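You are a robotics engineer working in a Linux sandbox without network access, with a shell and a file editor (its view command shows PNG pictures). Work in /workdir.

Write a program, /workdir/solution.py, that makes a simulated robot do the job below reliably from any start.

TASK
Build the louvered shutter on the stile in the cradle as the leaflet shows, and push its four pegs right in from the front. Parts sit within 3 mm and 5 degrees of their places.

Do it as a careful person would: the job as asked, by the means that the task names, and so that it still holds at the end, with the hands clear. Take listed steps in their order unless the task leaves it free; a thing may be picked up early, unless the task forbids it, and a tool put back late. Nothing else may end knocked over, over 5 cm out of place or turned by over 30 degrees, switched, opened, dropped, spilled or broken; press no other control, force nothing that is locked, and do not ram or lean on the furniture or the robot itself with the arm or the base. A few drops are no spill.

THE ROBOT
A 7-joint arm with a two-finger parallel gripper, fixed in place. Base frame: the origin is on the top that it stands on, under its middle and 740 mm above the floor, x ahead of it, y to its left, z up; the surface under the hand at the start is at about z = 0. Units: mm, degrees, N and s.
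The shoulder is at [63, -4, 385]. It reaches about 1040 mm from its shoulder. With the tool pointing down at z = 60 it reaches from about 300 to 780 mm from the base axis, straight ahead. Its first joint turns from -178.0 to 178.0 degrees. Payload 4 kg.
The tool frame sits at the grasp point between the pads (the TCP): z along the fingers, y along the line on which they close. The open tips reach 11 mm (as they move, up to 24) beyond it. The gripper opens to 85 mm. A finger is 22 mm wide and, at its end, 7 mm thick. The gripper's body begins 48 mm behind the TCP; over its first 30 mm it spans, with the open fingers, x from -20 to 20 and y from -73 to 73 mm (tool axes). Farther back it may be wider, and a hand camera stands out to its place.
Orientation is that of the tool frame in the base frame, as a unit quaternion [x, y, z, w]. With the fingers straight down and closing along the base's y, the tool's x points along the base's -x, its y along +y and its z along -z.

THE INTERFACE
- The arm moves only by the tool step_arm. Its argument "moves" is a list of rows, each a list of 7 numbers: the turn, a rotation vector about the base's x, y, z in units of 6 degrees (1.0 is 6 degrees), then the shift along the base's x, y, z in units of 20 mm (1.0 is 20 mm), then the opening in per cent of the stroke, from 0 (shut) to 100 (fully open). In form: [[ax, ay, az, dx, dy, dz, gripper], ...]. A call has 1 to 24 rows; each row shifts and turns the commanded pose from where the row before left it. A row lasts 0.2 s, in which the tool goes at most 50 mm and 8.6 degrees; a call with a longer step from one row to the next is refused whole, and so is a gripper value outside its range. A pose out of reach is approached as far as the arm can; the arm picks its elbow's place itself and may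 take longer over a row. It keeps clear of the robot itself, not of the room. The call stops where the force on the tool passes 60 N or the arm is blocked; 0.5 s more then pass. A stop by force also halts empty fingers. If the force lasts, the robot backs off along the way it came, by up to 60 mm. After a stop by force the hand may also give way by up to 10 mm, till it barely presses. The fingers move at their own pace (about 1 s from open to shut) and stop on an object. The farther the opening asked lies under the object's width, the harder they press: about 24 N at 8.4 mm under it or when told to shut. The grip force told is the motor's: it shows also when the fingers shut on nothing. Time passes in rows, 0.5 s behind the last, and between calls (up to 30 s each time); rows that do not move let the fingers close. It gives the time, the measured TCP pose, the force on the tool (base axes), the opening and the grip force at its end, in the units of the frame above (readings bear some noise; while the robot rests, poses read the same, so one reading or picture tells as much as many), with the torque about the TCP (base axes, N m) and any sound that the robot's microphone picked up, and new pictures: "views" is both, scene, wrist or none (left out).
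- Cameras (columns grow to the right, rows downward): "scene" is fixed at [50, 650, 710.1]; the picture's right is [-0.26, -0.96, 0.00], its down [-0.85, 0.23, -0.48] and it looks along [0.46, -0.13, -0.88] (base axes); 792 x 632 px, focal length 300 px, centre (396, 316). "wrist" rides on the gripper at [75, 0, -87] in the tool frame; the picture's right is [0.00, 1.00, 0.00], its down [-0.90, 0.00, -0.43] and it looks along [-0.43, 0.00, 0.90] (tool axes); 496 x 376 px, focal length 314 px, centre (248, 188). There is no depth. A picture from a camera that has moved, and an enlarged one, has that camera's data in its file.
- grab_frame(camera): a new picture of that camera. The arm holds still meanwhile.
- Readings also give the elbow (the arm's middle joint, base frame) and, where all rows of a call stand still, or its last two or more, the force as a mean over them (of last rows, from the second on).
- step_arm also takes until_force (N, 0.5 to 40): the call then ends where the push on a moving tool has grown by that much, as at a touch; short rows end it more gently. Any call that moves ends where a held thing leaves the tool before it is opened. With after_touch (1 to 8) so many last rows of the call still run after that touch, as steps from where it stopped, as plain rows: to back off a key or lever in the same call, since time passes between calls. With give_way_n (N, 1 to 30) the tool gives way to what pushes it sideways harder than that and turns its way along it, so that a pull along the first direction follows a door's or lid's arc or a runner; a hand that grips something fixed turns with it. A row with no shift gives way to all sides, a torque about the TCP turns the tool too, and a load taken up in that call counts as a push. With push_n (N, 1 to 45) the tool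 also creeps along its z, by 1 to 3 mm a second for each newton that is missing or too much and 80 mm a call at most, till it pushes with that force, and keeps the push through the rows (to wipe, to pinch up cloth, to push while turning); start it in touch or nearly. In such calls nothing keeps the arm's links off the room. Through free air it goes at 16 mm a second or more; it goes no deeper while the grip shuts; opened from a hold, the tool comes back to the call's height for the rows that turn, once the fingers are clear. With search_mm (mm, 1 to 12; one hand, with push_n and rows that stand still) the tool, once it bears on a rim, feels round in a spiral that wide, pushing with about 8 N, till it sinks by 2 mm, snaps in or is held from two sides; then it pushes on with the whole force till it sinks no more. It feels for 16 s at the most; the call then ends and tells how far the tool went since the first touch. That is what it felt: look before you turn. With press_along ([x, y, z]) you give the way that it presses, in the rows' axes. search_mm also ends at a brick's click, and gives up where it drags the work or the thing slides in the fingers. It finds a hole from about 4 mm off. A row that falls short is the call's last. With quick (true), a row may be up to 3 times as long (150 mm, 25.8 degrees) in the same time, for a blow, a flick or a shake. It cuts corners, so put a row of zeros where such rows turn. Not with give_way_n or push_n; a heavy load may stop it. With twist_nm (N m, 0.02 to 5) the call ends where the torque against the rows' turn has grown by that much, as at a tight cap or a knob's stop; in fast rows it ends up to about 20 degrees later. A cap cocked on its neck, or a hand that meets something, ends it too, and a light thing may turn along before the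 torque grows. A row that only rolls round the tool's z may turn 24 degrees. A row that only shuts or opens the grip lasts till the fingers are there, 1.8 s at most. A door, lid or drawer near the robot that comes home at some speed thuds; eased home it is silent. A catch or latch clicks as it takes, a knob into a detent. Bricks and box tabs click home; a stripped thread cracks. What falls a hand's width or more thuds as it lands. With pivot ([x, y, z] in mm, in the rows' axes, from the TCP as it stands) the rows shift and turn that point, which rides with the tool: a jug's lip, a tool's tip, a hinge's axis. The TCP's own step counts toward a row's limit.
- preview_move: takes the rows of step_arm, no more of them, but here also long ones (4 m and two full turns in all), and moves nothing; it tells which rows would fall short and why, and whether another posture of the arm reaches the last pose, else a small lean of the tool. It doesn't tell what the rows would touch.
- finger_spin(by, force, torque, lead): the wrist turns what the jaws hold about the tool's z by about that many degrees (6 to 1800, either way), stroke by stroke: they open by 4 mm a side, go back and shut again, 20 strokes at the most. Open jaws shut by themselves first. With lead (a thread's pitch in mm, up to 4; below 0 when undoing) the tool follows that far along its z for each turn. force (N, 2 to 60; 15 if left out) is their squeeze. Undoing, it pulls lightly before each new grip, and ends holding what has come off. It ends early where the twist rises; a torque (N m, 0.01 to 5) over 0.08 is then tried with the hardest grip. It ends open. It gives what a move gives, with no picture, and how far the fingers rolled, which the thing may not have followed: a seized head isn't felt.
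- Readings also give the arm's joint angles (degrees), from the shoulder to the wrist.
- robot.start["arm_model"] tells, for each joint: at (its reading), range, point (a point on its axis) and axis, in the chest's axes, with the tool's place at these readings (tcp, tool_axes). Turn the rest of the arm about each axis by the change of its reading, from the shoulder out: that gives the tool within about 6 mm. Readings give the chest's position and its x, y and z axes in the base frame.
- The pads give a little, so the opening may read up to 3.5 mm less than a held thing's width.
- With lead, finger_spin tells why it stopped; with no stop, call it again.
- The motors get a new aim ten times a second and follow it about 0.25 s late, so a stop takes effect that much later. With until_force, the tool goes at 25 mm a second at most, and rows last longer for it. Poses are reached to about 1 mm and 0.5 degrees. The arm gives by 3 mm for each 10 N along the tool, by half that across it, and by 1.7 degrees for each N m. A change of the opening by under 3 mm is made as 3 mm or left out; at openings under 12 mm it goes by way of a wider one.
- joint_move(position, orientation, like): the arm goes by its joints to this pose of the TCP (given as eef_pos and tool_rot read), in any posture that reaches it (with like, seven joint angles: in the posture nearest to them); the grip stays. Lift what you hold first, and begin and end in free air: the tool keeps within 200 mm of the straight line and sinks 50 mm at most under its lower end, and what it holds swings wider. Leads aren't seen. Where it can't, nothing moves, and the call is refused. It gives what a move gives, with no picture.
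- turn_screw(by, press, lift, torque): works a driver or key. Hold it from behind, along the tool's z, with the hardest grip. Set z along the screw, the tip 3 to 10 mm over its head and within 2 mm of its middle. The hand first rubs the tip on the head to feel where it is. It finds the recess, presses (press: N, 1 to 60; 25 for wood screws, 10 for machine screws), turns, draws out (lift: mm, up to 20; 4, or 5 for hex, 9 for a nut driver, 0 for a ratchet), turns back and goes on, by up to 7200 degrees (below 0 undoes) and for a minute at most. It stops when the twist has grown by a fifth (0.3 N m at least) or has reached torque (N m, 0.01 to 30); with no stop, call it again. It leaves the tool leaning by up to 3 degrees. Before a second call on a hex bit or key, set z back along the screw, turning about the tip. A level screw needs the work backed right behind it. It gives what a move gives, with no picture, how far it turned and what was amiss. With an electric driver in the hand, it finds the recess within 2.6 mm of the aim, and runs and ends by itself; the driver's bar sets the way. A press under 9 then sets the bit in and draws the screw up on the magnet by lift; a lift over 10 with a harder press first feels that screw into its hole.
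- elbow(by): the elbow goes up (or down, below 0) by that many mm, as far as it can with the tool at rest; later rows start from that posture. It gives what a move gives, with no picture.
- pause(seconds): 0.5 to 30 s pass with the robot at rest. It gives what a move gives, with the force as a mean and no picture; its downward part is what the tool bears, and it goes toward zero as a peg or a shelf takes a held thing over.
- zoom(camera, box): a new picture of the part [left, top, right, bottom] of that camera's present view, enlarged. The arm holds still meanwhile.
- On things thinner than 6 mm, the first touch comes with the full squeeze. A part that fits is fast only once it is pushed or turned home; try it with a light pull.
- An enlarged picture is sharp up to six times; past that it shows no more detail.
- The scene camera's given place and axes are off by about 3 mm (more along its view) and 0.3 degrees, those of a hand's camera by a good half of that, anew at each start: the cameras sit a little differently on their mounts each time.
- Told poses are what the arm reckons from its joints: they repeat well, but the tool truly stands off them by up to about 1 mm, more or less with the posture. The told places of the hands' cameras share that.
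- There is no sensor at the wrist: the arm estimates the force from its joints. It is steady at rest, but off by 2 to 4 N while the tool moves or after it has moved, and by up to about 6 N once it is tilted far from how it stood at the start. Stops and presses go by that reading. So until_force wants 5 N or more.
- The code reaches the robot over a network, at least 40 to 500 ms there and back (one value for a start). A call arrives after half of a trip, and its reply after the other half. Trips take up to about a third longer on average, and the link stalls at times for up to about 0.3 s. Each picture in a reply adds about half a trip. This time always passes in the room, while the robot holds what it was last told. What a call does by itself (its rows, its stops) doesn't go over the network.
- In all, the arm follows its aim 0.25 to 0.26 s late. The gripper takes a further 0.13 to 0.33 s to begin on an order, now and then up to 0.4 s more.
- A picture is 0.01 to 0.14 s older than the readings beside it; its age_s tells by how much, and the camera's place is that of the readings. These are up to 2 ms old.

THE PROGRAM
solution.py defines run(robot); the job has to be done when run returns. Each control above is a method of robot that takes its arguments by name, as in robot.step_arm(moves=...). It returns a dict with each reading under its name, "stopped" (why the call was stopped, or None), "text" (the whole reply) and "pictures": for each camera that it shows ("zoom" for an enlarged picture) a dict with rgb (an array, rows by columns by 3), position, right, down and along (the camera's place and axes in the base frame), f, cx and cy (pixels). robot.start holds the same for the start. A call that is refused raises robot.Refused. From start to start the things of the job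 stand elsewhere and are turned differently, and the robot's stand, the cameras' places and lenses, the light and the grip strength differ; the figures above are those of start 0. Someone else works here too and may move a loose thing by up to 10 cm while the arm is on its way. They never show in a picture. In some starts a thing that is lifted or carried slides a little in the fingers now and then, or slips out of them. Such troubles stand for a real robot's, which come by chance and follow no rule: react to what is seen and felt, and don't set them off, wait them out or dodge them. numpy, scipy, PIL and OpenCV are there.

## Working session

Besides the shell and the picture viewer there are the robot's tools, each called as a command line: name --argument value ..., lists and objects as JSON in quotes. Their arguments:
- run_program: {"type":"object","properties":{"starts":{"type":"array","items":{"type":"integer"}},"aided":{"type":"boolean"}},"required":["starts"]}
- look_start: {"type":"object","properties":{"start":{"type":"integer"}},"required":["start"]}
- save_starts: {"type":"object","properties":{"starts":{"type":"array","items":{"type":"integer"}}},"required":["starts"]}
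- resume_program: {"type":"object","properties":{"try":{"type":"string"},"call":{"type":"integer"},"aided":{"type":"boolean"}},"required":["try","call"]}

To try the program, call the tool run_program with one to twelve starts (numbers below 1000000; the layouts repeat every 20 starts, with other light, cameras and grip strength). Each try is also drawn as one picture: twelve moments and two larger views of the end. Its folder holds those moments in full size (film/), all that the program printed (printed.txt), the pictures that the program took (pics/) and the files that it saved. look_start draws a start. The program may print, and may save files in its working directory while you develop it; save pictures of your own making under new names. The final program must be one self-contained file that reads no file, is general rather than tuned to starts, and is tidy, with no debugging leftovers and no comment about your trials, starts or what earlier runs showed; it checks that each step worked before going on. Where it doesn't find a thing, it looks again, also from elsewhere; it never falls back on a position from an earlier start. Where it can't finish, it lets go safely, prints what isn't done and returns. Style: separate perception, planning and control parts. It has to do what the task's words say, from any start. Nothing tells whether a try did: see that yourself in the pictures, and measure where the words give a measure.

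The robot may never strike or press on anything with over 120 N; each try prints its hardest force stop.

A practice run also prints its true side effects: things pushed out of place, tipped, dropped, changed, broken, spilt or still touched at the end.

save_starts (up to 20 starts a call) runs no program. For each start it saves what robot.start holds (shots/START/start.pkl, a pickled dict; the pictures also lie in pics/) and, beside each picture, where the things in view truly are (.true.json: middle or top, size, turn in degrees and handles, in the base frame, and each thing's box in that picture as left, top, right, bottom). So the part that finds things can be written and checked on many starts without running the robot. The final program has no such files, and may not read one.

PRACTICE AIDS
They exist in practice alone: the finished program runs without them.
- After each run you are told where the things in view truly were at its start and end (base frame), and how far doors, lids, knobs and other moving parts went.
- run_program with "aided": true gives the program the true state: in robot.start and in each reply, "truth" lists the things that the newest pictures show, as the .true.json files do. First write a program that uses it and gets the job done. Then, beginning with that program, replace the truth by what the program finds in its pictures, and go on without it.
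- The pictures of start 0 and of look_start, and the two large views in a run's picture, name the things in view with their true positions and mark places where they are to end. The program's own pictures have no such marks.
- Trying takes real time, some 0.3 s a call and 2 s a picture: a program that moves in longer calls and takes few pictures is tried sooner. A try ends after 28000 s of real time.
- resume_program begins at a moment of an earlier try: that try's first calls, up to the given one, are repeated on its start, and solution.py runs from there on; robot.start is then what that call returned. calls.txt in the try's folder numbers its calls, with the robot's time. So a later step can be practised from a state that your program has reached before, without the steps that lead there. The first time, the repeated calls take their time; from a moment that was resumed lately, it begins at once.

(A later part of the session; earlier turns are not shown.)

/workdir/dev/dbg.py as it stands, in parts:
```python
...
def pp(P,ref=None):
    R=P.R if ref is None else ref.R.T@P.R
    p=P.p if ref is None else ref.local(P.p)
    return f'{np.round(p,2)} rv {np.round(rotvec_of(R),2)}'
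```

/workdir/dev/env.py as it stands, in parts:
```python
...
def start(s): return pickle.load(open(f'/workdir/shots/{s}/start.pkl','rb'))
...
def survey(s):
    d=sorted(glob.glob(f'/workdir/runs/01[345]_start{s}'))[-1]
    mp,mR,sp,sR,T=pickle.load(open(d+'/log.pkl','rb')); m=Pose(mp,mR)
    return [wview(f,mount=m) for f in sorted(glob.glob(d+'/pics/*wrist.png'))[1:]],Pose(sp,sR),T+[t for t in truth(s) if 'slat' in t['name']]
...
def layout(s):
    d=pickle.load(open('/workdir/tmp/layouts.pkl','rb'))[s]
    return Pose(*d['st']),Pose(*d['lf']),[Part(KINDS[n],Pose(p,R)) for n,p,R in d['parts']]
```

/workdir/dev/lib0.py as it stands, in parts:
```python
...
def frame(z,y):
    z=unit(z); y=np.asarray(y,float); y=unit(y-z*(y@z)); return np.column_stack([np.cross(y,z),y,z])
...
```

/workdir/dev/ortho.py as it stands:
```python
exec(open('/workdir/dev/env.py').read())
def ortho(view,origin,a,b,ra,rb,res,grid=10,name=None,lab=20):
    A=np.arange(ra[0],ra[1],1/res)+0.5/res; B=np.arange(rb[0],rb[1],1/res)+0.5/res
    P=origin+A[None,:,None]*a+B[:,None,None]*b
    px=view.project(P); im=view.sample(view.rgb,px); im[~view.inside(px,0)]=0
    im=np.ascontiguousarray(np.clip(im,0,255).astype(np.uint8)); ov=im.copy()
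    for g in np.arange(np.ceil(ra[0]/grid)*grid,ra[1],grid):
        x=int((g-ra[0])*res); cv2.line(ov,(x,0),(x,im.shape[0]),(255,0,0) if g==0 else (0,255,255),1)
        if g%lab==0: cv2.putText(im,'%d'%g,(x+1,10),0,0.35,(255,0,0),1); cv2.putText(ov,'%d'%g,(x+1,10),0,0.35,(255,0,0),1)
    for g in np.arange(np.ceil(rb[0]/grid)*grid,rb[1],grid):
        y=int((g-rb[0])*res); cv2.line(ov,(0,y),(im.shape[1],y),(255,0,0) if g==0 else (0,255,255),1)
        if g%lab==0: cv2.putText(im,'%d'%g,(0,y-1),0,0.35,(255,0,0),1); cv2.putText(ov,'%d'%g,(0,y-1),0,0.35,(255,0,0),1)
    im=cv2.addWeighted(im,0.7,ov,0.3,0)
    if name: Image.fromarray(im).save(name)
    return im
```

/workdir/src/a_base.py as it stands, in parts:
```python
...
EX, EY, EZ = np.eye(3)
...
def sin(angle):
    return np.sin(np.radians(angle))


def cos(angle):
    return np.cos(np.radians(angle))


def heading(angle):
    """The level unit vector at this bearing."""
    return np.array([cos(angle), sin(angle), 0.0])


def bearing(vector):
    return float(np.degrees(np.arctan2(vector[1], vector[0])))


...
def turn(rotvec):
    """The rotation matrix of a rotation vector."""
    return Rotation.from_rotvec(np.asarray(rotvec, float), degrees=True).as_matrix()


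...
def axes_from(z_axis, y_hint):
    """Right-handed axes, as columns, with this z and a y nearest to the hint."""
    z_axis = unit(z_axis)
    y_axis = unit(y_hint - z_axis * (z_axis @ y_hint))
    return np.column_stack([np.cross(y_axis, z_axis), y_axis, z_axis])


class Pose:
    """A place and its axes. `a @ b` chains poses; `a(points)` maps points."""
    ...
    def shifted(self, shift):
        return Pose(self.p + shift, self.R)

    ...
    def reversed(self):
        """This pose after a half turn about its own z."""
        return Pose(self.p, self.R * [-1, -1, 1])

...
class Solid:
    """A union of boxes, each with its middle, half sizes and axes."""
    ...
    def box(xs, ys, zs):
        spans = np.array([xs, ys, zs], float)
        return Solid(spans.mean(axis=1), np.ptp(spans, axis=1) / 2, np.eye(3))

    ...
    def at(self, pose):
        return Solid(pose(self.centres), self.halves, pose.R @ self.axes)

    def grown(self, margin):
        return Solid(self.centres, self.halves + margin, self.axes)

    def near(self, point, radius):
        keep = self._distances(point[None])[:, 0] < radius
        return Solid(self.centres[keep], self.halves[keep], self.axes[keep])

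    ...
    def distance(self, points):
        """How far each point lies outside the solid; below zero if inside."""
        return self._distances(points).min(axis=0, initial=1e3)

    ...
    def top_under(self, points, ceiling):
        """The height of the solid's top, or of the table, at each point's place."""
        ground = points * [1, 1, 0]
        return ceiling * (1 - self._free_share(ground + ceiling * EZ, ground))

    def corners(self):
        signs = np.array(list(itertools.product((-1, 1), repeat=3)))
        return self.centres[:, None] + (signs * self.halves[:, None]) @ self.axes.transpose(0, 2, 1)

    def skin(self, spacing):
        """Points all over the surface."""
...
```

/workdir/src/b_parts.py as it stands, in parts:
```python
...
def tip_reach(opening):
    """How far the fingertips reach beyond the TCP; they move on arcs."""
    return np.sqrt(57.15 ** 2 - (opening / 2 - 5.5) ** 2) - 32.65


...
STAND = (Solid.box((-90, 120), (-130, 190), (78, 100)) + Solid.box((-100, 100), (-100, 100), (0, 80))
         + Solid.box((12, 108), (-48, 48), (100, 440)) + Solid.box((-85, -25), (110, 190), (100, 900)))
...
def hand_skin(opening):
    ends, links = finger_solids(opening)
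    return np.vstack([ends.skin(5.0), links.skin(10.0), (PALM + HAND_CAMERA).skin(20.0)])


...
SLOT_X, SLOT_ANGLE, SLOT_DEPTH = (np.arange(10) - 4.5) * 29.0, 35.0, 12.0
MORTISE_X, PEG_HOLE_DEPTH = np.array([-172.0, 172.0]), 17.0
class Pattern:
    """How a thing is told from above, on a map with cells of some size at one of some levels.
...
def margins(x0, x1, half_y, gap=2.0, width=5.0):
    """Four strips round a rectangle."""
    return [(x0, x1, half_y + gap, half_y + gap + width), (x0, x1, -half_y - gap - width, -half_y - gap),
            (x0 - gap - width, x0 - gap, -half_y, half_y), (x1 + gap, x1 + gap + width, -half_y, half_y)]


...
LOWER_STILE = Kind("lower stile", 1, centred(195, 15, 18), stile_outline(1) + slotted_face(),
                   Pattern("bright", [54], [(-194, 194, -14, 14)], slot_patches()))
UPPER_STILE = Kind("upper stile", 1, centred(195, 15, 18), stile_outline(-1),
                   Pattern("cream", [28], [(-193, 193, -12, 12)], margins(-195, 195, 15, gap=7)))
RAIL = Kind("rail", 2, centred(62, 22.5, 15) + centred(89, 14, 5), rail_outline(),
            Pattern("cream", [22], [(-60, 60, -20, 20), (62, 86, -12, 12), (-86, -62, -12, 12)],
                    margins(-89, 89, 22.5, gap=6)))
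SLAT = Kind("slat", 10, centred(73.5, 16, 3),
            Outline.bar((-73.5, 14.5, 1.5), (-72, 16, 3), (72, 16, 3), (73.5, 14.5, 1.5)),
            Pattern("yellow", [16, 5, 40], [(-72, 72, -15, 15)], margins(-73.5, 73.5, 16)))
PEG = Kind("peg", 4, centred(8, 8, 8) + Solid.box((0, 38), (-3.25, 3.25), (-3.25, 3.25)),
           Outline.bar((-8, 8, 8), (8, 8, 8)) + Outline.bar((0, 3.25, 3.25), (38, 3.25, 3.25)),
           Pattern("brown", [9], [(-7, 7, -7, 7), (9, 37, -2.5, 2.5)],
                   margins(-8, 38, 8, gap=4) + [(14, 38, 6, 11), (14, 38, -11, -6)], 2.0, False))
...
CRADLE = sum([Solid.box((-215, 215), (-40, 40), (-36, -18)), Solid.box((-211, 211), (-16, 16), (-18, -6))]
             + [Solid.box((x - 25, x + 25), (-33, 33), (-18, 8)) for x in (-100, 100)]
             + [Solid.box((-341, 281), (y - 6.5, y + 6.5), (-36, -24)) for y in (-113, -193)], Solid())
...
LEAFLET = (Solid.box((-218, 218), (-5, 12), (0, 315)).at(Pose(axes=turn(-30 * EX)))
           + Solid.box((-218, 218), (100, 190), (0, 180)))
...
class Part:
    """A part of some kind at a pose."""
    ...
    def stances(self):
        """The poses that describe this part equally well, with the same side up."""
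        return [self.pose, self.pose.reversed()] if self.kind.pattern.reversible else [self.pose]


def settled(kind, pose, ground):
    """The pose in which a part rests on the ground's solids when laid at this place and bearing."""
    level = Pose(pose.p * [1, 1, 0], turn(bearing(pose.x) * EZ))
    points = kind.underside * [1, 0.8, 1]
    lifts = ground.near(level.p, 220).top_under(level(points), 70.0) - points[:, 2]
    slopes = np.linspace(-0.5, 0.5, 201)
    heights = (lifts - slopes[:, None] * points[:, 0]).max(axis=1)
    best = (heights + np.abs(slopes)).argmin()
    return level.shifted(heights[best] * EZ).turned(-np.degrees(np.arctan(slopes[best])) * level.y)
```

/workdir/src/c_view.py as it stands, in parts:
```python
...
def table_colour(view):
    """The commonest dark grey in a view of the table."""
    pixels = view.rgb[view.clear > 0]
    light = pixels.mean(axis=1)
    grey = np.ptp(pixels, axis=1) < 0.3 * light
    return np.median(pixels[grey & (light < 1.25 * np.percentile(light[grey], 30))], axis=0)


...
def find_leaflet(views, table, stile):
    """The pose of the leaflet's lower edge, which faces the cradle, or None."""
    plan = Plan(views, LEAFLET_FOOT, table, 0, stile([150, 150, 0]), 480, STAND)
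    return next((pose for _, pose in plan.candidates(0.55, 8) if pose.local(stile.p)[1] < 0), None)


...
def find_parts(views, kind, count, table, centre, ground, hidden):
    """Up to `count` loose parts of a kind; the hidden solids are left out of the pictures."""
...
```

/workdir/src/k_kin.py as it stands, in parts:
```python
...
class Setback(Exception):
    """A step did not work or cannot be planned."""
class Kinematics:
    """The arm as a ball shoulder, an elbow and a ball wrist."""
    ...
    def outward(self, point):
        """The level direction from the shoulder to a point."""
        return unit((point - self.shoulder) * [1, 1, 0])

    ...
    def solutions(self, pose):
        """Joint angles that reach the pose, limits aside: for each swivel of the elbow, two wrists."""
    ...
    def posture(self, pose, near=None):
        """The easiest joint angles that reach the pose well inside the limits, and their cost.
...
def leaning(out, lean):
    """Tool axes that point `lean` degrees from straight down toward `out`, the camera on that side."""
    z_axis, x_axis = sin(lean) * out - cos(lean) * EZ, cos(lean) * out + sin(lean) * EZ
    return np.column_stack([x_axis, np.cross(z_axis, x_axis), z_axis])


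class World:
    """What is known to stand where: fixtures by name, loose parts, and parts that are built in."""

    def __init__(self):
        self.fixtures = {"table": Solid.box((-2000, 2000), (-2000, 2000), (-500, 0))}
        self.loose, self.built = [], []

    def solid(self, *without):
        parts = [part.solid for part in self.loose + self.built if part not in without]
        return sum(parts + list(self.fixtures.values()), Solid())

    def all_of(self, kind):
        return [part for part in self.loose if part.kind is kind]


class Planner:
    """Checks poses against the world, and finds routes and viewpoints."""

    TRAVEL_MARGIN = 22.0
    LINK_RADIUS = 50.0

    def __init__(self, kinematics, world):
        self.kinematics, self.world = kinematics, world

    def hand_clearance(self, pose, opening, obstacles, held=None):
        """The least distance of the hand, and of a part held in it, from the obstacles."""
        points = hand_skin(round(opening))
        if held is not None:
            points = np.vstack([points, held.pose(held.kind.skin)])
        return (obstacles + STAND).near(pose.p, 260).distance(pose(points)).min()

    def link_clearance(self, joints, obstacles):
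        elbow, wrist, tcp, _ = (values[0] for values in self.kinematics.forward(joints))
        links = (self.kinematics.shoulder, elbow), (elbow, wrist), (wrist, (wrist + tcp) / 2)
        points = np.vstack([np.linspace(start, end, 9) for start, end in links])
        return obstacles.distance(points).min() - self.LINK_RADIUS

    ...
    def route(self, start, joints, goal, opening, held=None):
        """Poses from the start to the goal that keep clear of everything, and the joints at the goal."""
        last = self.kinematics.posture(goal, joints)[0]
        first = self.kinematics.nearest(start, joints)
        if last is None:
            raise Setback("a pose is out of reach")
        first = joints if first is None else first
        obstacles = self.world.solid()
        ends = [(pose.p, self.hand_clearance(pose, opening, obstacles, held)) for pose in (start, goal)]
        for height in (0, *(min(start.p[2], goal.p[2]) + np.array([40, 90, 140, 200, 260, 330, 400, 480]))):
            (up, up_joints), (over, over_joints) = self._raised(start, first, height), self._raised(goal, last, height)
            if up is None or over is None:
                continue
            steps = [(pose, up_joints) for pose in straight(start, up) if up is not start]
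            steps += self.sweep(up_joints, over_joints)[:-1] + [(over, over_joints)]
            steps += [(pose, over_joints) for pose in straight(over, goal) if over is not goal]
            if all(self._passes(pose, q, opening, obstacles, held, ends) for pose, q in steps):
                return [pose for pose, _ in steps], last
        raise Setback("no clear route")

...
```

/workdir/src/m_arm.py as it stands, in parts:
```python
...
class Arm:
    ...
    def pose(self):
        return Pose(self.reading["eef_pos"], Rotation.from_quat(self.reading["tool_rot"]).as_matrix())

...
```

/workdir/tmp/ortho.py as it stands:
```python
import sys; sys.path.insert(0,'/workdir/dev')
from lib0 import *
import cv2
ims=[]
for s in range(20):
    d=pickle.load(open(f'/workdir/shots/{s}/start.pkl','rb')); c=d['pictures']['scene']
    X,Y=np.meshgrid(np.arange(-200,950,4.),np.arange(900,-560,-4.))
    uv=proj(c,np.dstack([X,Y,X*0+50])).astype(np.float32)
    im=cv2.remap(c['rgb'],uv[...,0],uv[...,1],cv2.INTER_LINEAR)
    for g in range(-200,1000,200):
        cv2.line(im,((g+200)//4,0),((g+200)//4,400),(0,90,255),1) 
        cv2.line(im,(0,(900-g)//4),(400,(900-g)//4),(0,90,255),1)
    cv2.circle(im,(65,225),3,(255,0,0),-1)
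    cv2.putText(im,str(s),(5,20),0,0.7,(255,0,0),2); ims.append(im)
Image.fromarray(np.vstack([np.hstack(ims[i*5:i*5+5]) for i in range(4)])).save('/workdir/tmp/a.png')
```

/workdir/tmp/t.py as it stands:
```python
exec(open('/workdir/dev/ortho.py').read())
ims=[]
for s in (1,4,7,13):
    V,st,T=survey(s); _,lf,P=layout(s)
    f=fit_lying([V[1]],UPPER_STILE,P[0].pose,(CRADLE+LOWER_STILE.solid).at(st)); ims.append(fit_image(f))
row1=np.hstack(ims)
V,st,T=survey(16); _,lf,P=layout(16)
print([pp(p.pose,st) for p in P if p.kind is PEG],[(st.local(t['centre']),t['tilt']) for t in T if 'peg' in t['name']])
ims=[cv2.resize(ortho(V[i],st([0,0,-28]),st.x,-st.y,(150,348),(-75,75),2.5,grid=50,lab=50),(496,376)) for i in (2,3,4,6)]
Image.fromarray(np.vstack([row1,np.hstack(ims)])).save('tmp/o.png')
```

View /workdir/tmp/o.png

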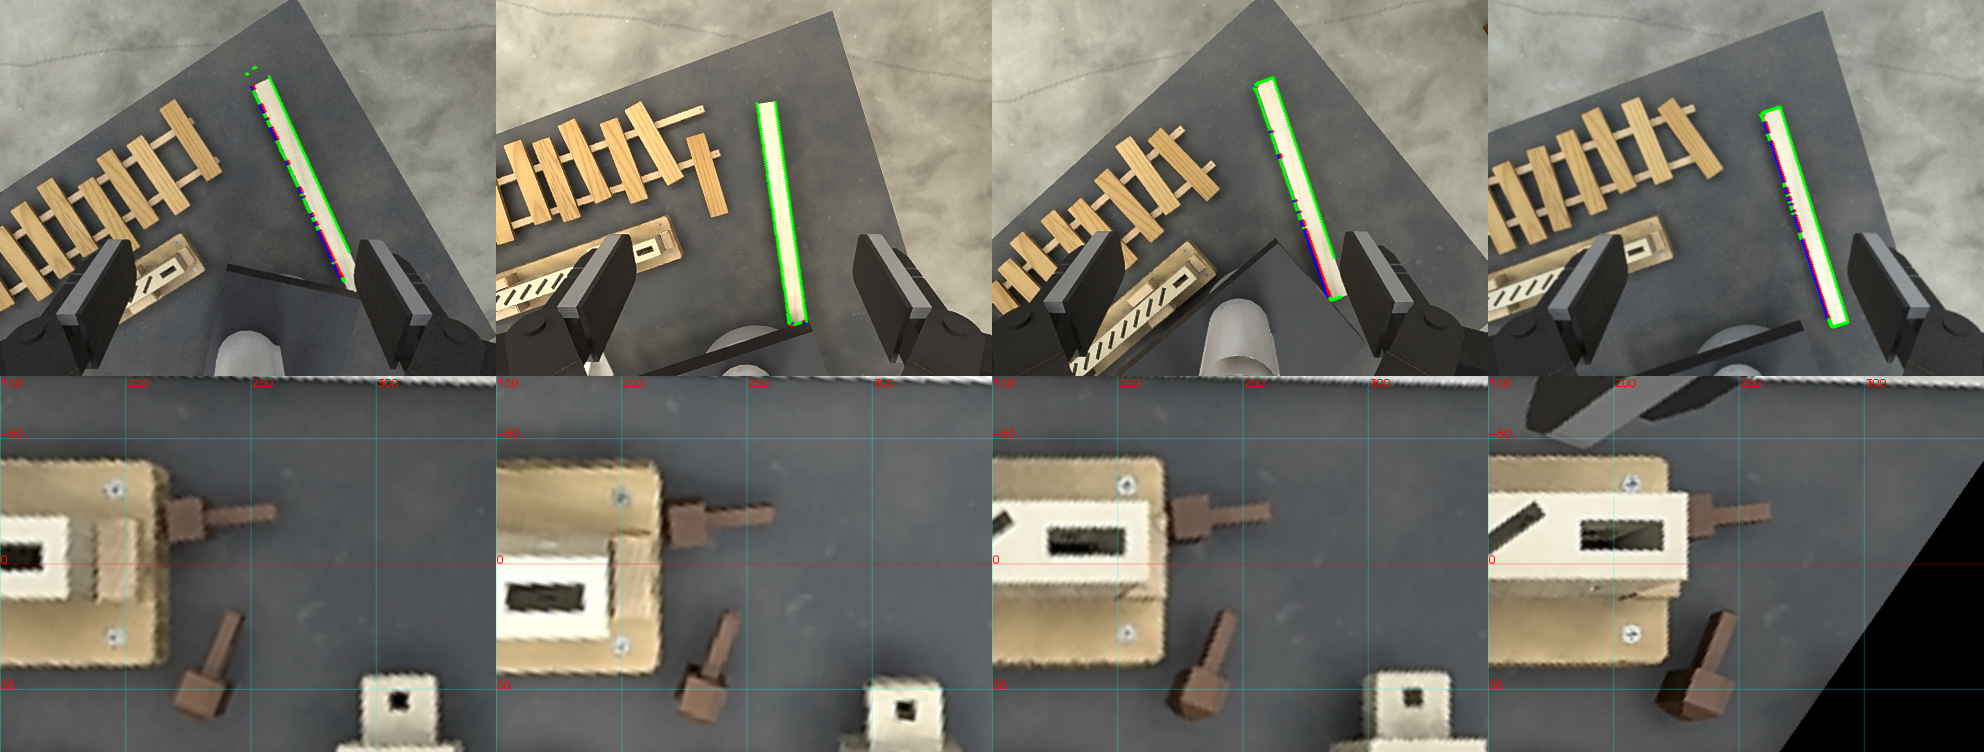

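```bash
cd /workdir; python3 - <<'E'
s=open('src/b_parts.py').read()
s=s.replace('''Pattern("cream", [28], [(-193, 193, -12, 12)], margins(-195, 195, 15, gap=7)))''','''Pattern("cream", [28], [(-193, 193, -12, 12), (-193, -180, -12, 12), (180, 193, -12, 12)],
                           margins(-195, 195, 15, gap=7)))''')
s=s.replace('''    points = kind.underside * [1, 0.8, 1]
    lifts = ground.near(level.p, 220).top_under(level(points), 70.0) - points[:, 2]
''','''    points = kind.underside
    inset = points - np.clip(points, -3.0, 3.0)
    lifts = ground.near(level.p, 220).top_under(level(inset), 70.0) - points[:, 2]
''')
open('src/b_parts.py','w').write(s)

s=open('src/k_kin.py').read()
a=s.index('class World:'); b=s.index('class Planner:')
s=s[:a]+'''class World:
    """What is known to stand where: fixtures by name, loose parts, and parts that are built in."""

    def __init__(self):
        self.fixtures = {"table": Solid.box((-2000, 2000), (-2000, 2000), (-500, 0))}
        self.loose, self.built = [], []
        self.stile = None
        self.table_outline = None

    def solid(self, *without):
        parts = [part.solid for part in self.loose + self.built if part not in without]
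        return sum(parts + list(self.fixtures.values()), Solid())

    def all_of(self, kind):
        return [part for part in self.loose if part.kind is kind]

    def mark_table(self):
        """Takes the area between the things that stand on the table as safe to lay parts on."""
        things = sum([part.solid for part in self.loose], self.fixtures["cradle"])
        self.table_outline = ConvexHull(things.corners().reshape(-1, 3)[:, :2]).equations

    def on_table(self, points):
        return np.all(points[:, :2] @ self.table_outline[:, :2].T + self.table_outline[:, 2] < 0)


'''+s[b:]
s=s.replace('''        obstacles = self.world.solid()
        ends =''','''        obstacles = self.world.solid() + self.LOOSE_LAYER
        ends =''')
s=s.replace('''    LINK_RADIUS = 50.0
''','''    LINK_RADIUS = 50.0
    LOOSE_LAYER = Solid.box((-2000, 2000), (-2000, 2000), (-500, 36))  # Where a moved part may lie unseen.
''')
open('src/k_kin.py','w').write(s)
E
cat > src/l_grips.py <<'E'
class Grip:
    """A way to hold a part across its width, as the tool's pose in the part's frame.

    The pads' ends are centred at (along, 0, height). The tool leans from straight down toward
    the part's x, and rolls about it; the camera is on the side of that x unless `flipped`.
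    `slack` is how much wider than the part the fingers come in.
    """

    def __init__(self, kind, along, height, lean=0.0, roll=0.0, flipped=False, slack=14.0, cost=0.0):
        axes = turn(roll * EX) @ leaning(EX, lean) * ([-1, -1, 1] if flipped else 1)
        self.pose = Pose(np.array([along, 0, height]) - (tip_reach(kind.width) - 11) * axes[:, 2], axes)
        self.width, self.cost = kind.width, cost
        self.opening = kind.width * cos(roll) + 2 * kind.half[2] * abs(sin(roll)) + slack


def clear_height(kind, lean, roll=0.0, gap=2.5):
    """The grip height at which the fingertips keep a gap above a lying part's underside."""
    return gap - kind.half[2] + 11 * (cos(lean) + abs(sin(lean))) + (kind.half[1] + 16) * abs(sin(roll))


BOTH = (False, True)

# Grips by which a part is only carried to a better place.
CARRYING_GRIPS = {
    RAIL: [Grip(RAIL, along, clear_height(RAIL, lean, roll), lean, roll, flipped,
                cost=abs(roll) / 6 + abs(along) / 50 + abs(lean) / 60)
           for along in (0, -40) for lean in (0, 25, 45, -25) for roll in (0, 9, -9, 18, -18) for flipped in BOTH],
    SLAT: [Grip(SLAT, along, clear_height(SLAT, lean, gap=gap), lean, 0, flipped, slack=8,
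                cost=(gap + 5) / 8 + abs(along) / 200 + abs(lean) / 20)
           for along in (-33, -43, -53, -63) for gap in (-5, 1.2) for lean in (0, 20, -20) for flipped in BOTH],
    PEG: [Grip(PEG, along, clear_height(PEG, lean), lean, 0, flipped, slack, abs(lean) / 40 + abs(along) / 10)
          for along in (0, 6, 11, -6) for lean in (0, 15, -15, 30, -30) for flipped in BOTH for slack in (12,)],
    UPPER_STILE: [Grip(UPPER_STILE, 0, 5, lean, cost=abs(lean) / 15) for lean in (0, 20, -20)],
}

# Grips by which a part can be put in its seat, with the camera looking at its leading end.
RAIL_GRIPS = [Grip(RAIL, along, clear_height(RAIL, lean, gap=4), lean, cost=abs(lean - 55) / 40)
              for lean, along in ((55, -35), (45, -10), (65, -35), (35, 5))]
SLAT_GRIPS = [Grip(SLAT, -51.5, 5, 65, slack=12)]
END_SLAT_GRIPS = [Grip(SLAT, -63, 2, 65, slack=12)]
STILE_GRIPS = [Grip(UPPER_STILE, 0, 5)]
PEG_GRIPS = [Grip(PEG, -2, clear_height(PEG, lean, gap=2), lean, slack=12, cost=lean / 60) for lean in (10, 22, 34)]


def standing(stile, x, height, facing):
    """The pose of a part that stands on the stile, x down, with its upper face toward a bearing."""
    return stile @ Pose([x, 0, height], axes_from(heading(facing), heading(facing + 90)))


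def rail_seats(stile, mortise):
    return [standing(stile, MORTISE_X[mortise], 18 + RAIL.half[0], facing) for facing in (-90, 90)]


def slat_seat(stile, slot):
    return standing(stile, SLOT_X[slot], 18 - SLOT_DEPTH + SLAT.half[0], SLOT_ANGLE - 90)


def stile_seats(stile):
    seat = stile.shifted((36 + 2 * RAIL.half[0]) * EZ)
    return [seat, seat.reversed()]


def peg_seat(stile, mortise, upper):
    """A peg's pose when it is right in, in the lower stile or in the upper one at this pose."""
    height = (PEG_HOLE_DEPTH - 18) * (1 if upper else -1)
    return stile @ Pose([MORTISE_X[mortise], -15 - PEG.half[0], height], turn(90 * EZ))


class Pick:
    """A part, described by the stance that the grip refers to, and that grip."""

    def __init__(self, part, stance, grip, cost):
        self.part, self.stance, self.grip, self.cost = part, stance, grip, cost
        self.tool = stance @ grip.pose

    @property
    def hover(self):
        """Where the hand waits and looks, above anything that may lie on the table."""
        lowest = self.tool(hand_skin(round(self.grip.opening)))[:, 2].min()
        return self.tool.shifted(max(35.0, 52.0 - lowest) * EZ)


class Handling:
    """Chooses parts, grips, and places to lay a part down so as to grip it anew."""

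    LEAST_ROOM = 0.7

    def __init__(self, planner):
        self.planner, self.world, self.kinematics = planner, planner.world, planner.kinematics

    def pick(self, part, stance, grip, obstacles):
        """The pick with its cost, which is infinite if it can't be made."""
        pick = Pick(part, stance, grip, np.inf)
        joints, cost = self.kinematics.posture(pick.tool)
        if joints is None or self.planner.link_clearance(joints, obstacles) < 15:
            return pick
        room = min(self.planner.hand_clearance(pick.tool, gap, obstacles) for gap in (grip.opening, grip.width))
        if room > self.LEAST_ROOM:
            pick.cost = (max(cost, self.planner.cost(pick.hover, grip.opening, obstacles, 5.0))
                         + grip.cost + 1 / room)
        return pick

    def picks(self, parts, grips, without=()):
        """All ways to take one of these parts by one of these grips, easiest first."""
        picks = []
        for part in parts:
            obstacles = self.world.solid(part, *without)
            picks += [self.pick(part, stance, grip, obstacles) for stance in part.stances() for grip in grips]
        return sorted((pick for pick in picks if np.isfinite(pick.cost)), key=lambda pick: pick.cost)

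    def seat_cost(self, grip_pose, opening, seat, lead_in):
        """How awkward it is to bring a held part to its seat from a step away."""
        obstacles = self.world.solid()
        return max(self.planner.cost(seat.shifted(shift) @ grip_pose, opening, obstacles, 2.0)
                   for shift in (0 * lead_in, lead_in))

    def usable(self, grips, seats, lead_in):
        """Those grips by which a part can be put in one of its seats, easiest first."""
        costs = [grip.cost + min(self.seat_cost(grip.pose, grip.opening, seat, lead_in) for seat in seats)
                 for grip in grips]
        return [grips[i] for i in np.argsort(costs) if costs[i] < min(costs) + 1.5]

    def rests(self, part):
        """Poses in which the part could be laid down: slats across the upper stile, others on the table."""
        if part.kind is SLAT and self.world.all_of(UPPER_STILE):
            stage = self.world.all_of(UPPER_STILE)[0].pose
            return [stage @ Pose([x, 0, UPPER_STILE.half[2] + SLAT.half[2]], turn(angle * EZ))
                    for x in (0, 50, -50, 100, -100, 150, -150) for angle in (90, -90)]
        obstacles = self.world.solid(part) + STAND.grown(40)
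        radius = part.kind.half[1] + 25
        spots = np.array([self.kinematics.shoulder * [1, 1, 0] + reach * heading(angle)
                          for reach in range(330, 681, 35) for angle in range(-90, 130, 5)])
        spots = spots[obstacles.near(EZ * 20, 1000).grown(0).distance(spots + 12 * EZ) > 11.9]
        rests = []
        for spot in sorted(spots, key=lambda spot: np.linalg.norm(spot - part.pose.p)):
            for angle in range(0, 360, 45):
                rest = Pose(spot + part.kind.half[2] * EZ, turn((bearing(self.kinematics.outward(spot)) + angle) * EZ))
                footprint = part.kind.solid.grown(16).at(rest).skin(12.0) * [1, 1, 0]
                if self.world.on_table(footprint) and obstacles.distance(footprint + 8 * EZ).min() > 7.9:
                    rests.append(rest)
            if len(rests) > 60:
                break
        return rests

    def transfer(self, parts, grips):
        """A pick and a place to lay the part from which it can be taken by one of the grips."""
        picks = self.picks(parts, CARRYING_GRIPS[parts[0].kind])
        for part in dict.fromkeys(pick.part for pick in picks):
            obstacles = self.world.solid(part)
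            onward = [min((self.pick(part, rest, grip, obstacles) for grip in grips), key=lambda pick: pick.cost)
                      for rest in self.rests(part)]
            onward = sorted((pick for pick in onward if np.isfinite(pick.cost)), key=lambda pick: pick.cost)[:6]
            choices = [(first.cost + second.cost + self.pick(part, rest, first.grip, obstacles).cost / 2, first, rest)
                       for first in [pick for pick in picks if pick.part is part][:6]
                       for second in onward for rest in Part(part.kind, second.stance).stances()]
            cost, first, rest = min(choices, key=lambda choice: choice[0], default=(np.inf, None, None))
            if np.isfinite(cost):
                return first, rest
        raise Setback(f"no way to take a {parts[0].kind.name}")


E
cat > dev/feas.py <<'E'
exec(open('/workdir/dev/env.py').read())
def setup(s):
    st,lf,P=layout(s); w=World(); w.stile=st; w.loose=P; w.built=[Part(LOWER_STILE,st)]
    w.fixtures['cradle']=CRADLE.at(st); w.fixtures['leaflet']=LEAFLET.at(lf); w.mark_table()
    pl=Planner(Kinematics(start(s)),w); return w,pl,Handling(pl)
def gd(g): return 'p%s z%s'%(np.round(g.pose.p).astype(int),np.round(g.pose.z,1))
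def do(w,h,kind,grips,seats,lead,label):
    t0=time.time()
    G=h.usable(grips,seats,lead) if lead is not None else grips
    if not G: print('  ',label,'NO USABLE GRIP'); return
    P=h.picks(w.all_of(kind),G) if kind is not SLAT else []
    msg=''
    if not P or P[0].cost>4:
        try:
            first,rest=h.transfer(w.all_of(kind),G)
        except Setback as e: print('  ',label,'FAIL',e); return
        msg='via %s c%.1f rest %s'%(gd(first.grip),first.cost,pp(rest,w.stile))
        first.part.pose=rest; P=h.picks([first.part],G)
    p=P[0]; w.loose.remove(p.part)
    cs=[h.seat_cost(p.grip.pose,p.grip.opening,x,lead if lead is not None else EZ*30) for x in seats]
    w.built.append(Part(kind,seats[int(np.argmin(cs))]))
    if kind is not SLAT or p.cost>2.5 or first.cost>2.5 or min(cs)>2.5: print('  ',label,gd(p.grip),'c%.1f'%p.cost,'seat',np.round(cs,1),msg,'t%.1f'%(time.time()-t0))
if __name__=='__main__':
  for s in map(int,sys.argv[1:]):
    w,pl,h=setup(s); st=w.stile; print(s,pp(st))
    for m in (0,1): do(w,h,RAIL,RAIL_GRIPS,rail_seats(st,m),EZ*45,'rail%d'%m)
    for i in range(10): do(w,h,SLAT,END_SLAT_GRIPS if i in(0,9) else SLAT_GRIPS,[slat_seat(st,i)],None,'slat%d'%i)
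    do(w,h,UPPER_STILE,STILE_GRIPS,stile_seats(st),EZ*45,'stile')
    for up in (0,1):
        for m in (0,1): do(w,h,PEG,PEG_GRIPS,[peg_seat(stile_seats(st)[0] if up else st,m,up).shifted(-st.y*10)],-st.y*35,'peg%d%d'%(up,m))
E
sed -i 's/^out={}/out={}/' tmp/t.py; cat > dev/mklay.py <<'E'
exec(open('/workdir/dev/env.py').read())
KN={'upper shutter stile':UPPER_STILE,'tenoned shutter rail':RAIL,'louver slat':SLAT,'square walnut peg':PEG}
out={}
for s in range(20):
    V,st,T=survey(s); W=V[:5]
    tab=np.median([table_colour(v) for v in W],axis=0)
    lf=find_leaflet(W,tab,st)
    ground=(CRADLE+LOWER_STILE.solid).at(st); hidden=STAND+LEAFLET.at(lf)
    out[s]=dict(st=(st.p,st.R),lf=(lf.p,lf.R),parts=[]); msg=''
    for name,kind in KN.items():
        tr=np.array(sorted({tuple(t['centre']) for t in T if t['name']==name}))
        P=find_parts(W,kind,kind.count,tab,st([0,-30,0]),ground,hidden)
        e=[min((np.abs(t-(p.pose([15,0,0]) if kind is PEG else p.pose.p)) for t in tr),key=np.linalg.norm) for p in P]
        e=np.array([x for x in e if x.max()<30]); msg+=' %s %d %s'%(kind.name,len(P),e.max(axis=0).round(1))
        out[s]['parts']+=[(kind.name,p.pose.p,p.pose.R) for p in P]
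    print(s,msg)
pickle.dump(out,open('/workdir/tmp/layouts.pkl','wb'))
E
python3 dev/mklay.py; python3 dev/feas.py 0 1 7
```

```text
0  upper stile 1 [1.7 0.6 0.2] rail 2 [1.7 0.5 0.5] slat 10 [1.9 0.5 0.8] peg 4 [4.  0.4 0.5]
1  upper stile 1 [1.2 0.5 0.3] rail 2 [1.4 0.8 1.2] slat 10 [2.1 1.4 1.9] peg 4 [3.  1.7 0.7]
2  upper stile 1 [0.3 1.1 0. ] rail 2 [0.6 0.3 0.5] slat 10 [1.1 0.8 0.9] peg 4 [1.7 1.8 1. ]
3  upper stile 1 [0.5 0.6 0.6] rail 2 [1.6 1.1 0.2] slat 10 [1.2 1.4 1. ] peg 4 [1.1 0.7 0.2]
4  upper stile 1 [8.6 2.5 1.3] rail 2 [0.7 0.8 0.4] slat 10 [0.9 0.7 0.9] peg 4 [2.4 1.7 1. ]
5  upper stile 1 [1.6 2.4 1.2] rail 2 [1.4 1.2 0.6] slat 10 [1.1 2.  0.9] peg 4 [3.5 0.5 0.5]
6  upper stile 1 [1.  2.7 1.3] rail 2 [1.1 1.  0.2] slat 10 [1.6 1.5 1.4] peg 4 [2.2 1.4 0.9]
7  upper stile 1 [0.4 0.4 0.4] rail 2 [0.4 0.5 0.4] slat 10 [0.7 0.9 1.5] peg 4 [2.6 0.9 1.7]
8  upper stile 1 [1.6 0.4 0.5] rail 2 [0.9 0.8 0.9] slat 10 [2.2 0.7 1.2] peg 4 [2.9 2.6 1.1]
9  upper stile 1 [2.2 1.5 2.5] rail 2 [0.6 1.2 0.4] slat 10 [1.4 1.3 1.2] peg 4 [2.8 1.5 0.9]
10  upper stile 1 [0.3 0.  0.4] rail 2 [1.1 1.4 0.4] slat 10 [1.  1.3 0.8] peg 4 [1.7 2.  0.4]
11  upper stile 1 [0.7 1.9 0.7] rail 2 [0.5 1.2 0.9] slat 10 [1.2 1.1 0.9] peg 4 [2.3 1.3 0.4]
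12  upper stile 1 [0.9 0.1 1.1] rail 2 [0.3 2.7 0.4] slat 10 [1.8 1.9 0.7] peg 4 [2.  2.7 1.2]
13  upper stile 1 [0.7 2.1 2.6] rail 2 [0.2 1.  0.9] slat 10 [1.4 1.3 1.6] peg 4 [2.6 1.4 0.7]
14  upper stile 1 [0.9 0.7 0.1] rail 2 [0.1 0.4 0.7] slat 10 [1.4 1.2 0.5] peg 4 [1.9 0.8 1. ]
15  upper stile 1 [1.5 1.3 2.4] rail 2 [0.8 2.3 1.3] slat 10 [1.8 1.7 0.7] peg 4 [2.5 1.9 0.5]
16  upper stile 1 [1.2 1.5 0.5] rail 2 [0.7 1.8 0.7] slat 10 [1.1 1.7 0.7] peg 4 [3.8 3.  1. ]
17  upper stile 1 [0.9 0.5 0. ] rail 2 [1.4 1.3 0.5] slat 10 [0.9 1.6 1. ] peg 4 [2.3 2.2 0.2]
18  upper stile 1 [0.8 0.2 0.3] rail 2 [0.6 0.8 0.2] slat 10 [0.8 0.9 0.8] peg 4 [2.6 1.3 0.5]
19  upper stile 1 [0.2 0.1 0.3] rail 2 [1.4 0.2 0.5] slat 10 [1.5 0.5 0.5] peg 4 [1.2 2.2 0.1]
0 [263.38 210.03  35.98] rv [ 0.   -0.   90.05]
   rail0 p[-1  0 13] z[ 0.6  0.  -0.8] c1.8 seat [ 0. inf]  t0.0
   rail1 FAIL no way to take a rail
   slat0 p[-74   0   7] z[ 0.9  0.  -0.4] c1.1 seat [inf] via p[-63   0  16] z[ 0.  0. -1.] c0.6 rest [-364.44  -95.07    3.2 ] rv [-0.02  0.31 10.37] t4.7
   slat9 p[-74   0   7] z[ 0.9  0.  -0.4] c1.1 seat [inf] via p[-63   0  16] z[ 0.  0. -1.] c1.3 rest [-364.44  -95.07    3.2 ] rv [-0.02  0.31 10.37] t0.8
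   stile FAIL no way to take a upper stile
   peg00 NO USABLE GRIP
   peg01 p[-4  0 20] z[ 0.2  0.  -1. ] c1.2 seat [0.5]  t0.1
   peg10 p[-4  0 20] z[ 0.2  0.  -1. ] c1.2 seat [1.1]  t0.1
   peg11 p[-4  0 20] z[ 0.2  0.  -1. ] c1.2 seat [0.4]  t0.1
1 [334.51  32.06  36.1 ] rv [-0.    0.01 45.06]
   rail0 p[-44   0  11] z[ 0.8  0.  -0.6] c1.2 seat [ 0. inf]  t0.1
   rail1 p[-44   0  11] z[ 0.8  0.  -0.6] c1.2 seat [0.3 0.5]  t0.1
   slat0 p[-74   0   7] z[ 0.9  0.  -0.4] c0.8 seat [inf] via p[-53   0  16] z[ 0.  0. -1.] c0.5 rest [-462.13 -134.21    4.17] rv [-0.48  2.6  -6.41] t5.7
   slat8 p[-63   0  10] z[ 0.9  0.  -0.4] c0.8 seat [inf] via p[-49   0  18] z[-0.3  0.  -0.9] c1.4 rest [-462.13 -134.21    4.17] rv [  3.95   0.72 173.55] t1.0
   slat9 p[-74   0   7] z[ 0.9  0.  -0.4] c0.8 seat [inf] via p[-63   0  16] z[ 0.  0. -1.] c1.5 rest [-462.13 -134.21    4.17] rv [-0.48  2.6  -6.41] t0.7
   stile p[ 0  0 18] z[ 0.  0. -1.] c2.7 seat [0.2 0.5]  t0.0
   peg00 NO USABLE GRIP
   peg01 NO USABLE GRIP
   peg10 p[-4  0 20] z[ 0.2  0.  -1. ] c1.1 seat [1.2]  t0.1
   peg11 p[-4  0 20] z[ 0.2  0.  -1. ] c1.3 seat [0.4]  t0.1
7 [164.43 209.76  36.01] rv [-0.    0.   90.03]
   rail0 p[-18   0  12] z[ 0.7  0.  -0.7] c1.1 seat [ 0. inf]  t0.1
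   rail1 p[-18   0  12] z[ 0.7  0.  -0.7] c1.2 seat [0.3 inf]  t0.1
   slat0 p[-74   0   7] z[ 0.9  0.  -0.4] c1.0 seat [inf] via p[-63   0  16] z[ 0.  0. -1.] c0.7 rest [-475.85 -115.79    3.78] rv [ -0.23   1.28 -21.19] t4.4
   slat8 p[-63   0  10] z[ 0.9  0.  -0.4] c1.1 seat [inf] via p[-59   0  18] z[-0.3  0.  -0.9] c2.2 rest [-475.85 -115.79    3.78] rv [  1.79   0.32 158.8 ] t1.3
   slat9 p[-74   0   7] z[ 0.9  0.  -0.4] c1.0 seat [inf] via p[-63   0  16] z[ 0.  0. -1.] c1.3 rest [-475.85 -115.79    3.78] rv [ -0.23   1.28 -21.19] t0.8
   stile FAIL no way to take a upper stile
   peg00 NO USABLE GRIP
   peg01 NO USABLE GRIP
   peg10 p[-7  0 21] z[ 0.4  0.  -0.9] c1.5 seat [1.4]  t0.1
   peg11 p[-4  0 20] z[ 0.2  0.  -1. ] c1.2 seat [0.4]  t0.1
```

```bash
cd /workdir; cat > tmp/t.py <<'E'
__name__='x'
exec(open('/workdir/dev/feas.py').read())
def why(pl,pose,op,obs):
    j,c=pl.kinematics.posture(pose)
    pts=hand_skin(round(op)); d=(obs+STAND).distance(pose(pts))
    sol=pl.kinematics.solutions(pose)
    return 'j %s c %.1f link %s hand %.1f at %s'%(None if j is None else j.round(),c,None if j is None else round(pl.link_clearance(j,obs)),d.min(),pts[d.argmin()].round())+(' sol %s'%sol[10].round() if j is None and len(sol) else '')
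print(Kinematics(start(0)).limits)
for s in (0,1,7):
    w,pl,h=setup(s); st=w.stile; print(s)
    p=w.all_of(UPPER_STILE)[0]
    for x in p.stances(): print(' stile',x.p,bearing(x.x),why(pl,x@STILE_GRIPS[0].pose,44,w.solid(p)))
    w.loose=w.all_of(PEG)+w.all_of(RAIL)
    for p in w.all_of(RAIL): print(' rail',p.pose.p,bearing(p.pose.x),len(h.picks([p],CARRYING_GRIPS[RAIL])),len(h.rests(p)))
    w.built+=[Part(RAIL,rail_seats(st,m)[0]) for m in (0,1)]+[Part(SLAT,slat_seat(st,i)) for i in range(10)]+[Part(UPPER_STILE,stile_seats(st)[0])]
    for g in PEG_GRIPS:
        for m in (0,1): print(' peg',m,why(pl,peg_seat(st,m,0).shifted(-st.y*10)@g.pose,28,w.solid()))
E
python3 tmp/t.py
```

```text
[[-175.  175.]
 [-126.  126.]
 [-175.  175.]
 [   2.  145.]
 [-175.  175.]
 [-117.  117.]
 [-175.  175.]]
0
 stile [ 211.3  -181.58   18.19] 10.426375861471627 j None c inf link None hand 13.7 at [ 11. -29.  22.] sol [ -50.   52.    0.  146.  179.   18. -119.]
 stile [ 211.3  -181.58   18.19] -169.5736241385284 j None c inf link None hand 13.7 at [-11.  29.  22.] sol [-50.  52.   0. 146. 179.  18.  61.]
 rail [406.29 538.48  14.68] 21.959334094103237 84 0
 rail [397.42 676.19  14.5 ] 166.64329663951526 44 0
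 peg 0 j [  29.   51.   30.  135.  -70.   25. -117.] c 1.9 link -1 hand -13.3 at [  62.   46. -135.]
 peg 1 j [ 52.  53.   0.  99. -14.  35. 140.] c 0.5 link -1 hand -13.3 at [  62.  -28. -135.]
 peg 0 j [ -8.  52. -19. 123.  24.  32. 150.] c 1.2 link 33 hand -13.5 at [  86.   13. -110.]
 peg 1 j [ 47.  58.   0.  90. -21.  50. 149.] c 0.6 link 33 hand -13.5 at [  86.  -13. -110.]
 peg 0 j [ -7.  58. -18. 111.  14.  48. 160.] c 1.3 link 64 hand 1.0 at [ 86. -13. -81.]
 peg 1 j [ 42.  64.   0.  79. -25.  65. 154.] c 0.6 link 64 hand 1.0 at [ 86. -13. -81.]
1
 stile [   8.76 -273.51   17.74] 128.66393124151307 j [ -79.   54.   28.  141. -122.   25.  -12.] c 2.5 link 140 hand 12.0 at [11. 29. 22.]
 stile [   8.76 -273.51   17.74] -51.33606875848694 j [-99.  50.   0. 141.  -6. -13.  53.] c 2.5 link 140 hand 12.0 at [-11. -29.  22.]
 rail [692.88 164.71  14.41] 130.3939862911954 104 0
 rail [749.59 241.75  13.8 ] 143.49254231152105 68 0
 peg 0 j [ -14.   51.   29.  141.  -83.   24. -105.] c 2.6 link -1 hand -13.3 at [  62.   46. -135.]
 peg 1 j [ 11.  52.   0. 102. -15.  33. 138.] c 0.5 link -1 hand -13.3 at [  62.  -28. -135.]
 peg 0 j [-44.  50. -10. 129.  11.  24. 161.] c 1.1 link 33 hand -13.5 at [  86.   13. -110.]
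 peg 1 j [  5.  57.   0.  93. -23.  47. 148.] c 0.6 link 33 hand -13.5 at [  86.  -13. -110.]
 peg 0 j [-51.  57. -18. 117.  15.  43. 158.] c 1.2 link 64 hand 1.0 at [ 86.  13. -81.]
 peg 1 j [  0.  63.   0.  83. -27.  62. 154.] c 0.6 link 64 hand 1.0 at [ 86.  13. -81.]
7
 stile [ 140.55 -212.35   17.62] 158.83434434575258 j None c inf link None hand 12.6 at [11. 29. 22.] sol [-69.  53.   0. 149. 179.  23.  49.]
 stile [ 140.55 -212.35   17.62] -21.165655654247438 j None c inf link None hand 12.6 at [-11. -29.  22.] sol [ -69.   53.    0.  149.  179.   23. -131.]
 rail [301.34 649.35  14.6 ] 175.58573648862367 92 0
 rail [272.36 544.51  15.4 ] 174.39072887764266 142 0
 peg 0 j None c inf link None hand -13.3 at [  62.   28. -135.] sol [  11.   51.    0.  153. -172.   14.  -18.]
 peg 1 j [ 63.  50.   0. 110. -21.  26. 136.] c 0.5 link -1 hand -13.3 at [  62.  -28. -135.]
 peg 0 j [  22.   52.   19.  141.  -59.   21. -127.] c 2.4 link 33 hand -13.5 at [  86.   13. -110.]
 peg 1 j [ 56.  54.   0. 103. -29.  40. 150.] c 0.6 link 33 hand -13.5 at [  86.    0. -110.]
 peg 0 j [ -6.  56. -18. 129.  20.  32. 152.] c 1.2 link 64 hand 1.0 at [ 86.  13. -81.]
 peg 1 j [ 50.  60.   0.  95. -32.  54. 156.] c 0.7 link 64 hand 1.0 at [ 86.  13. -81.]
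```

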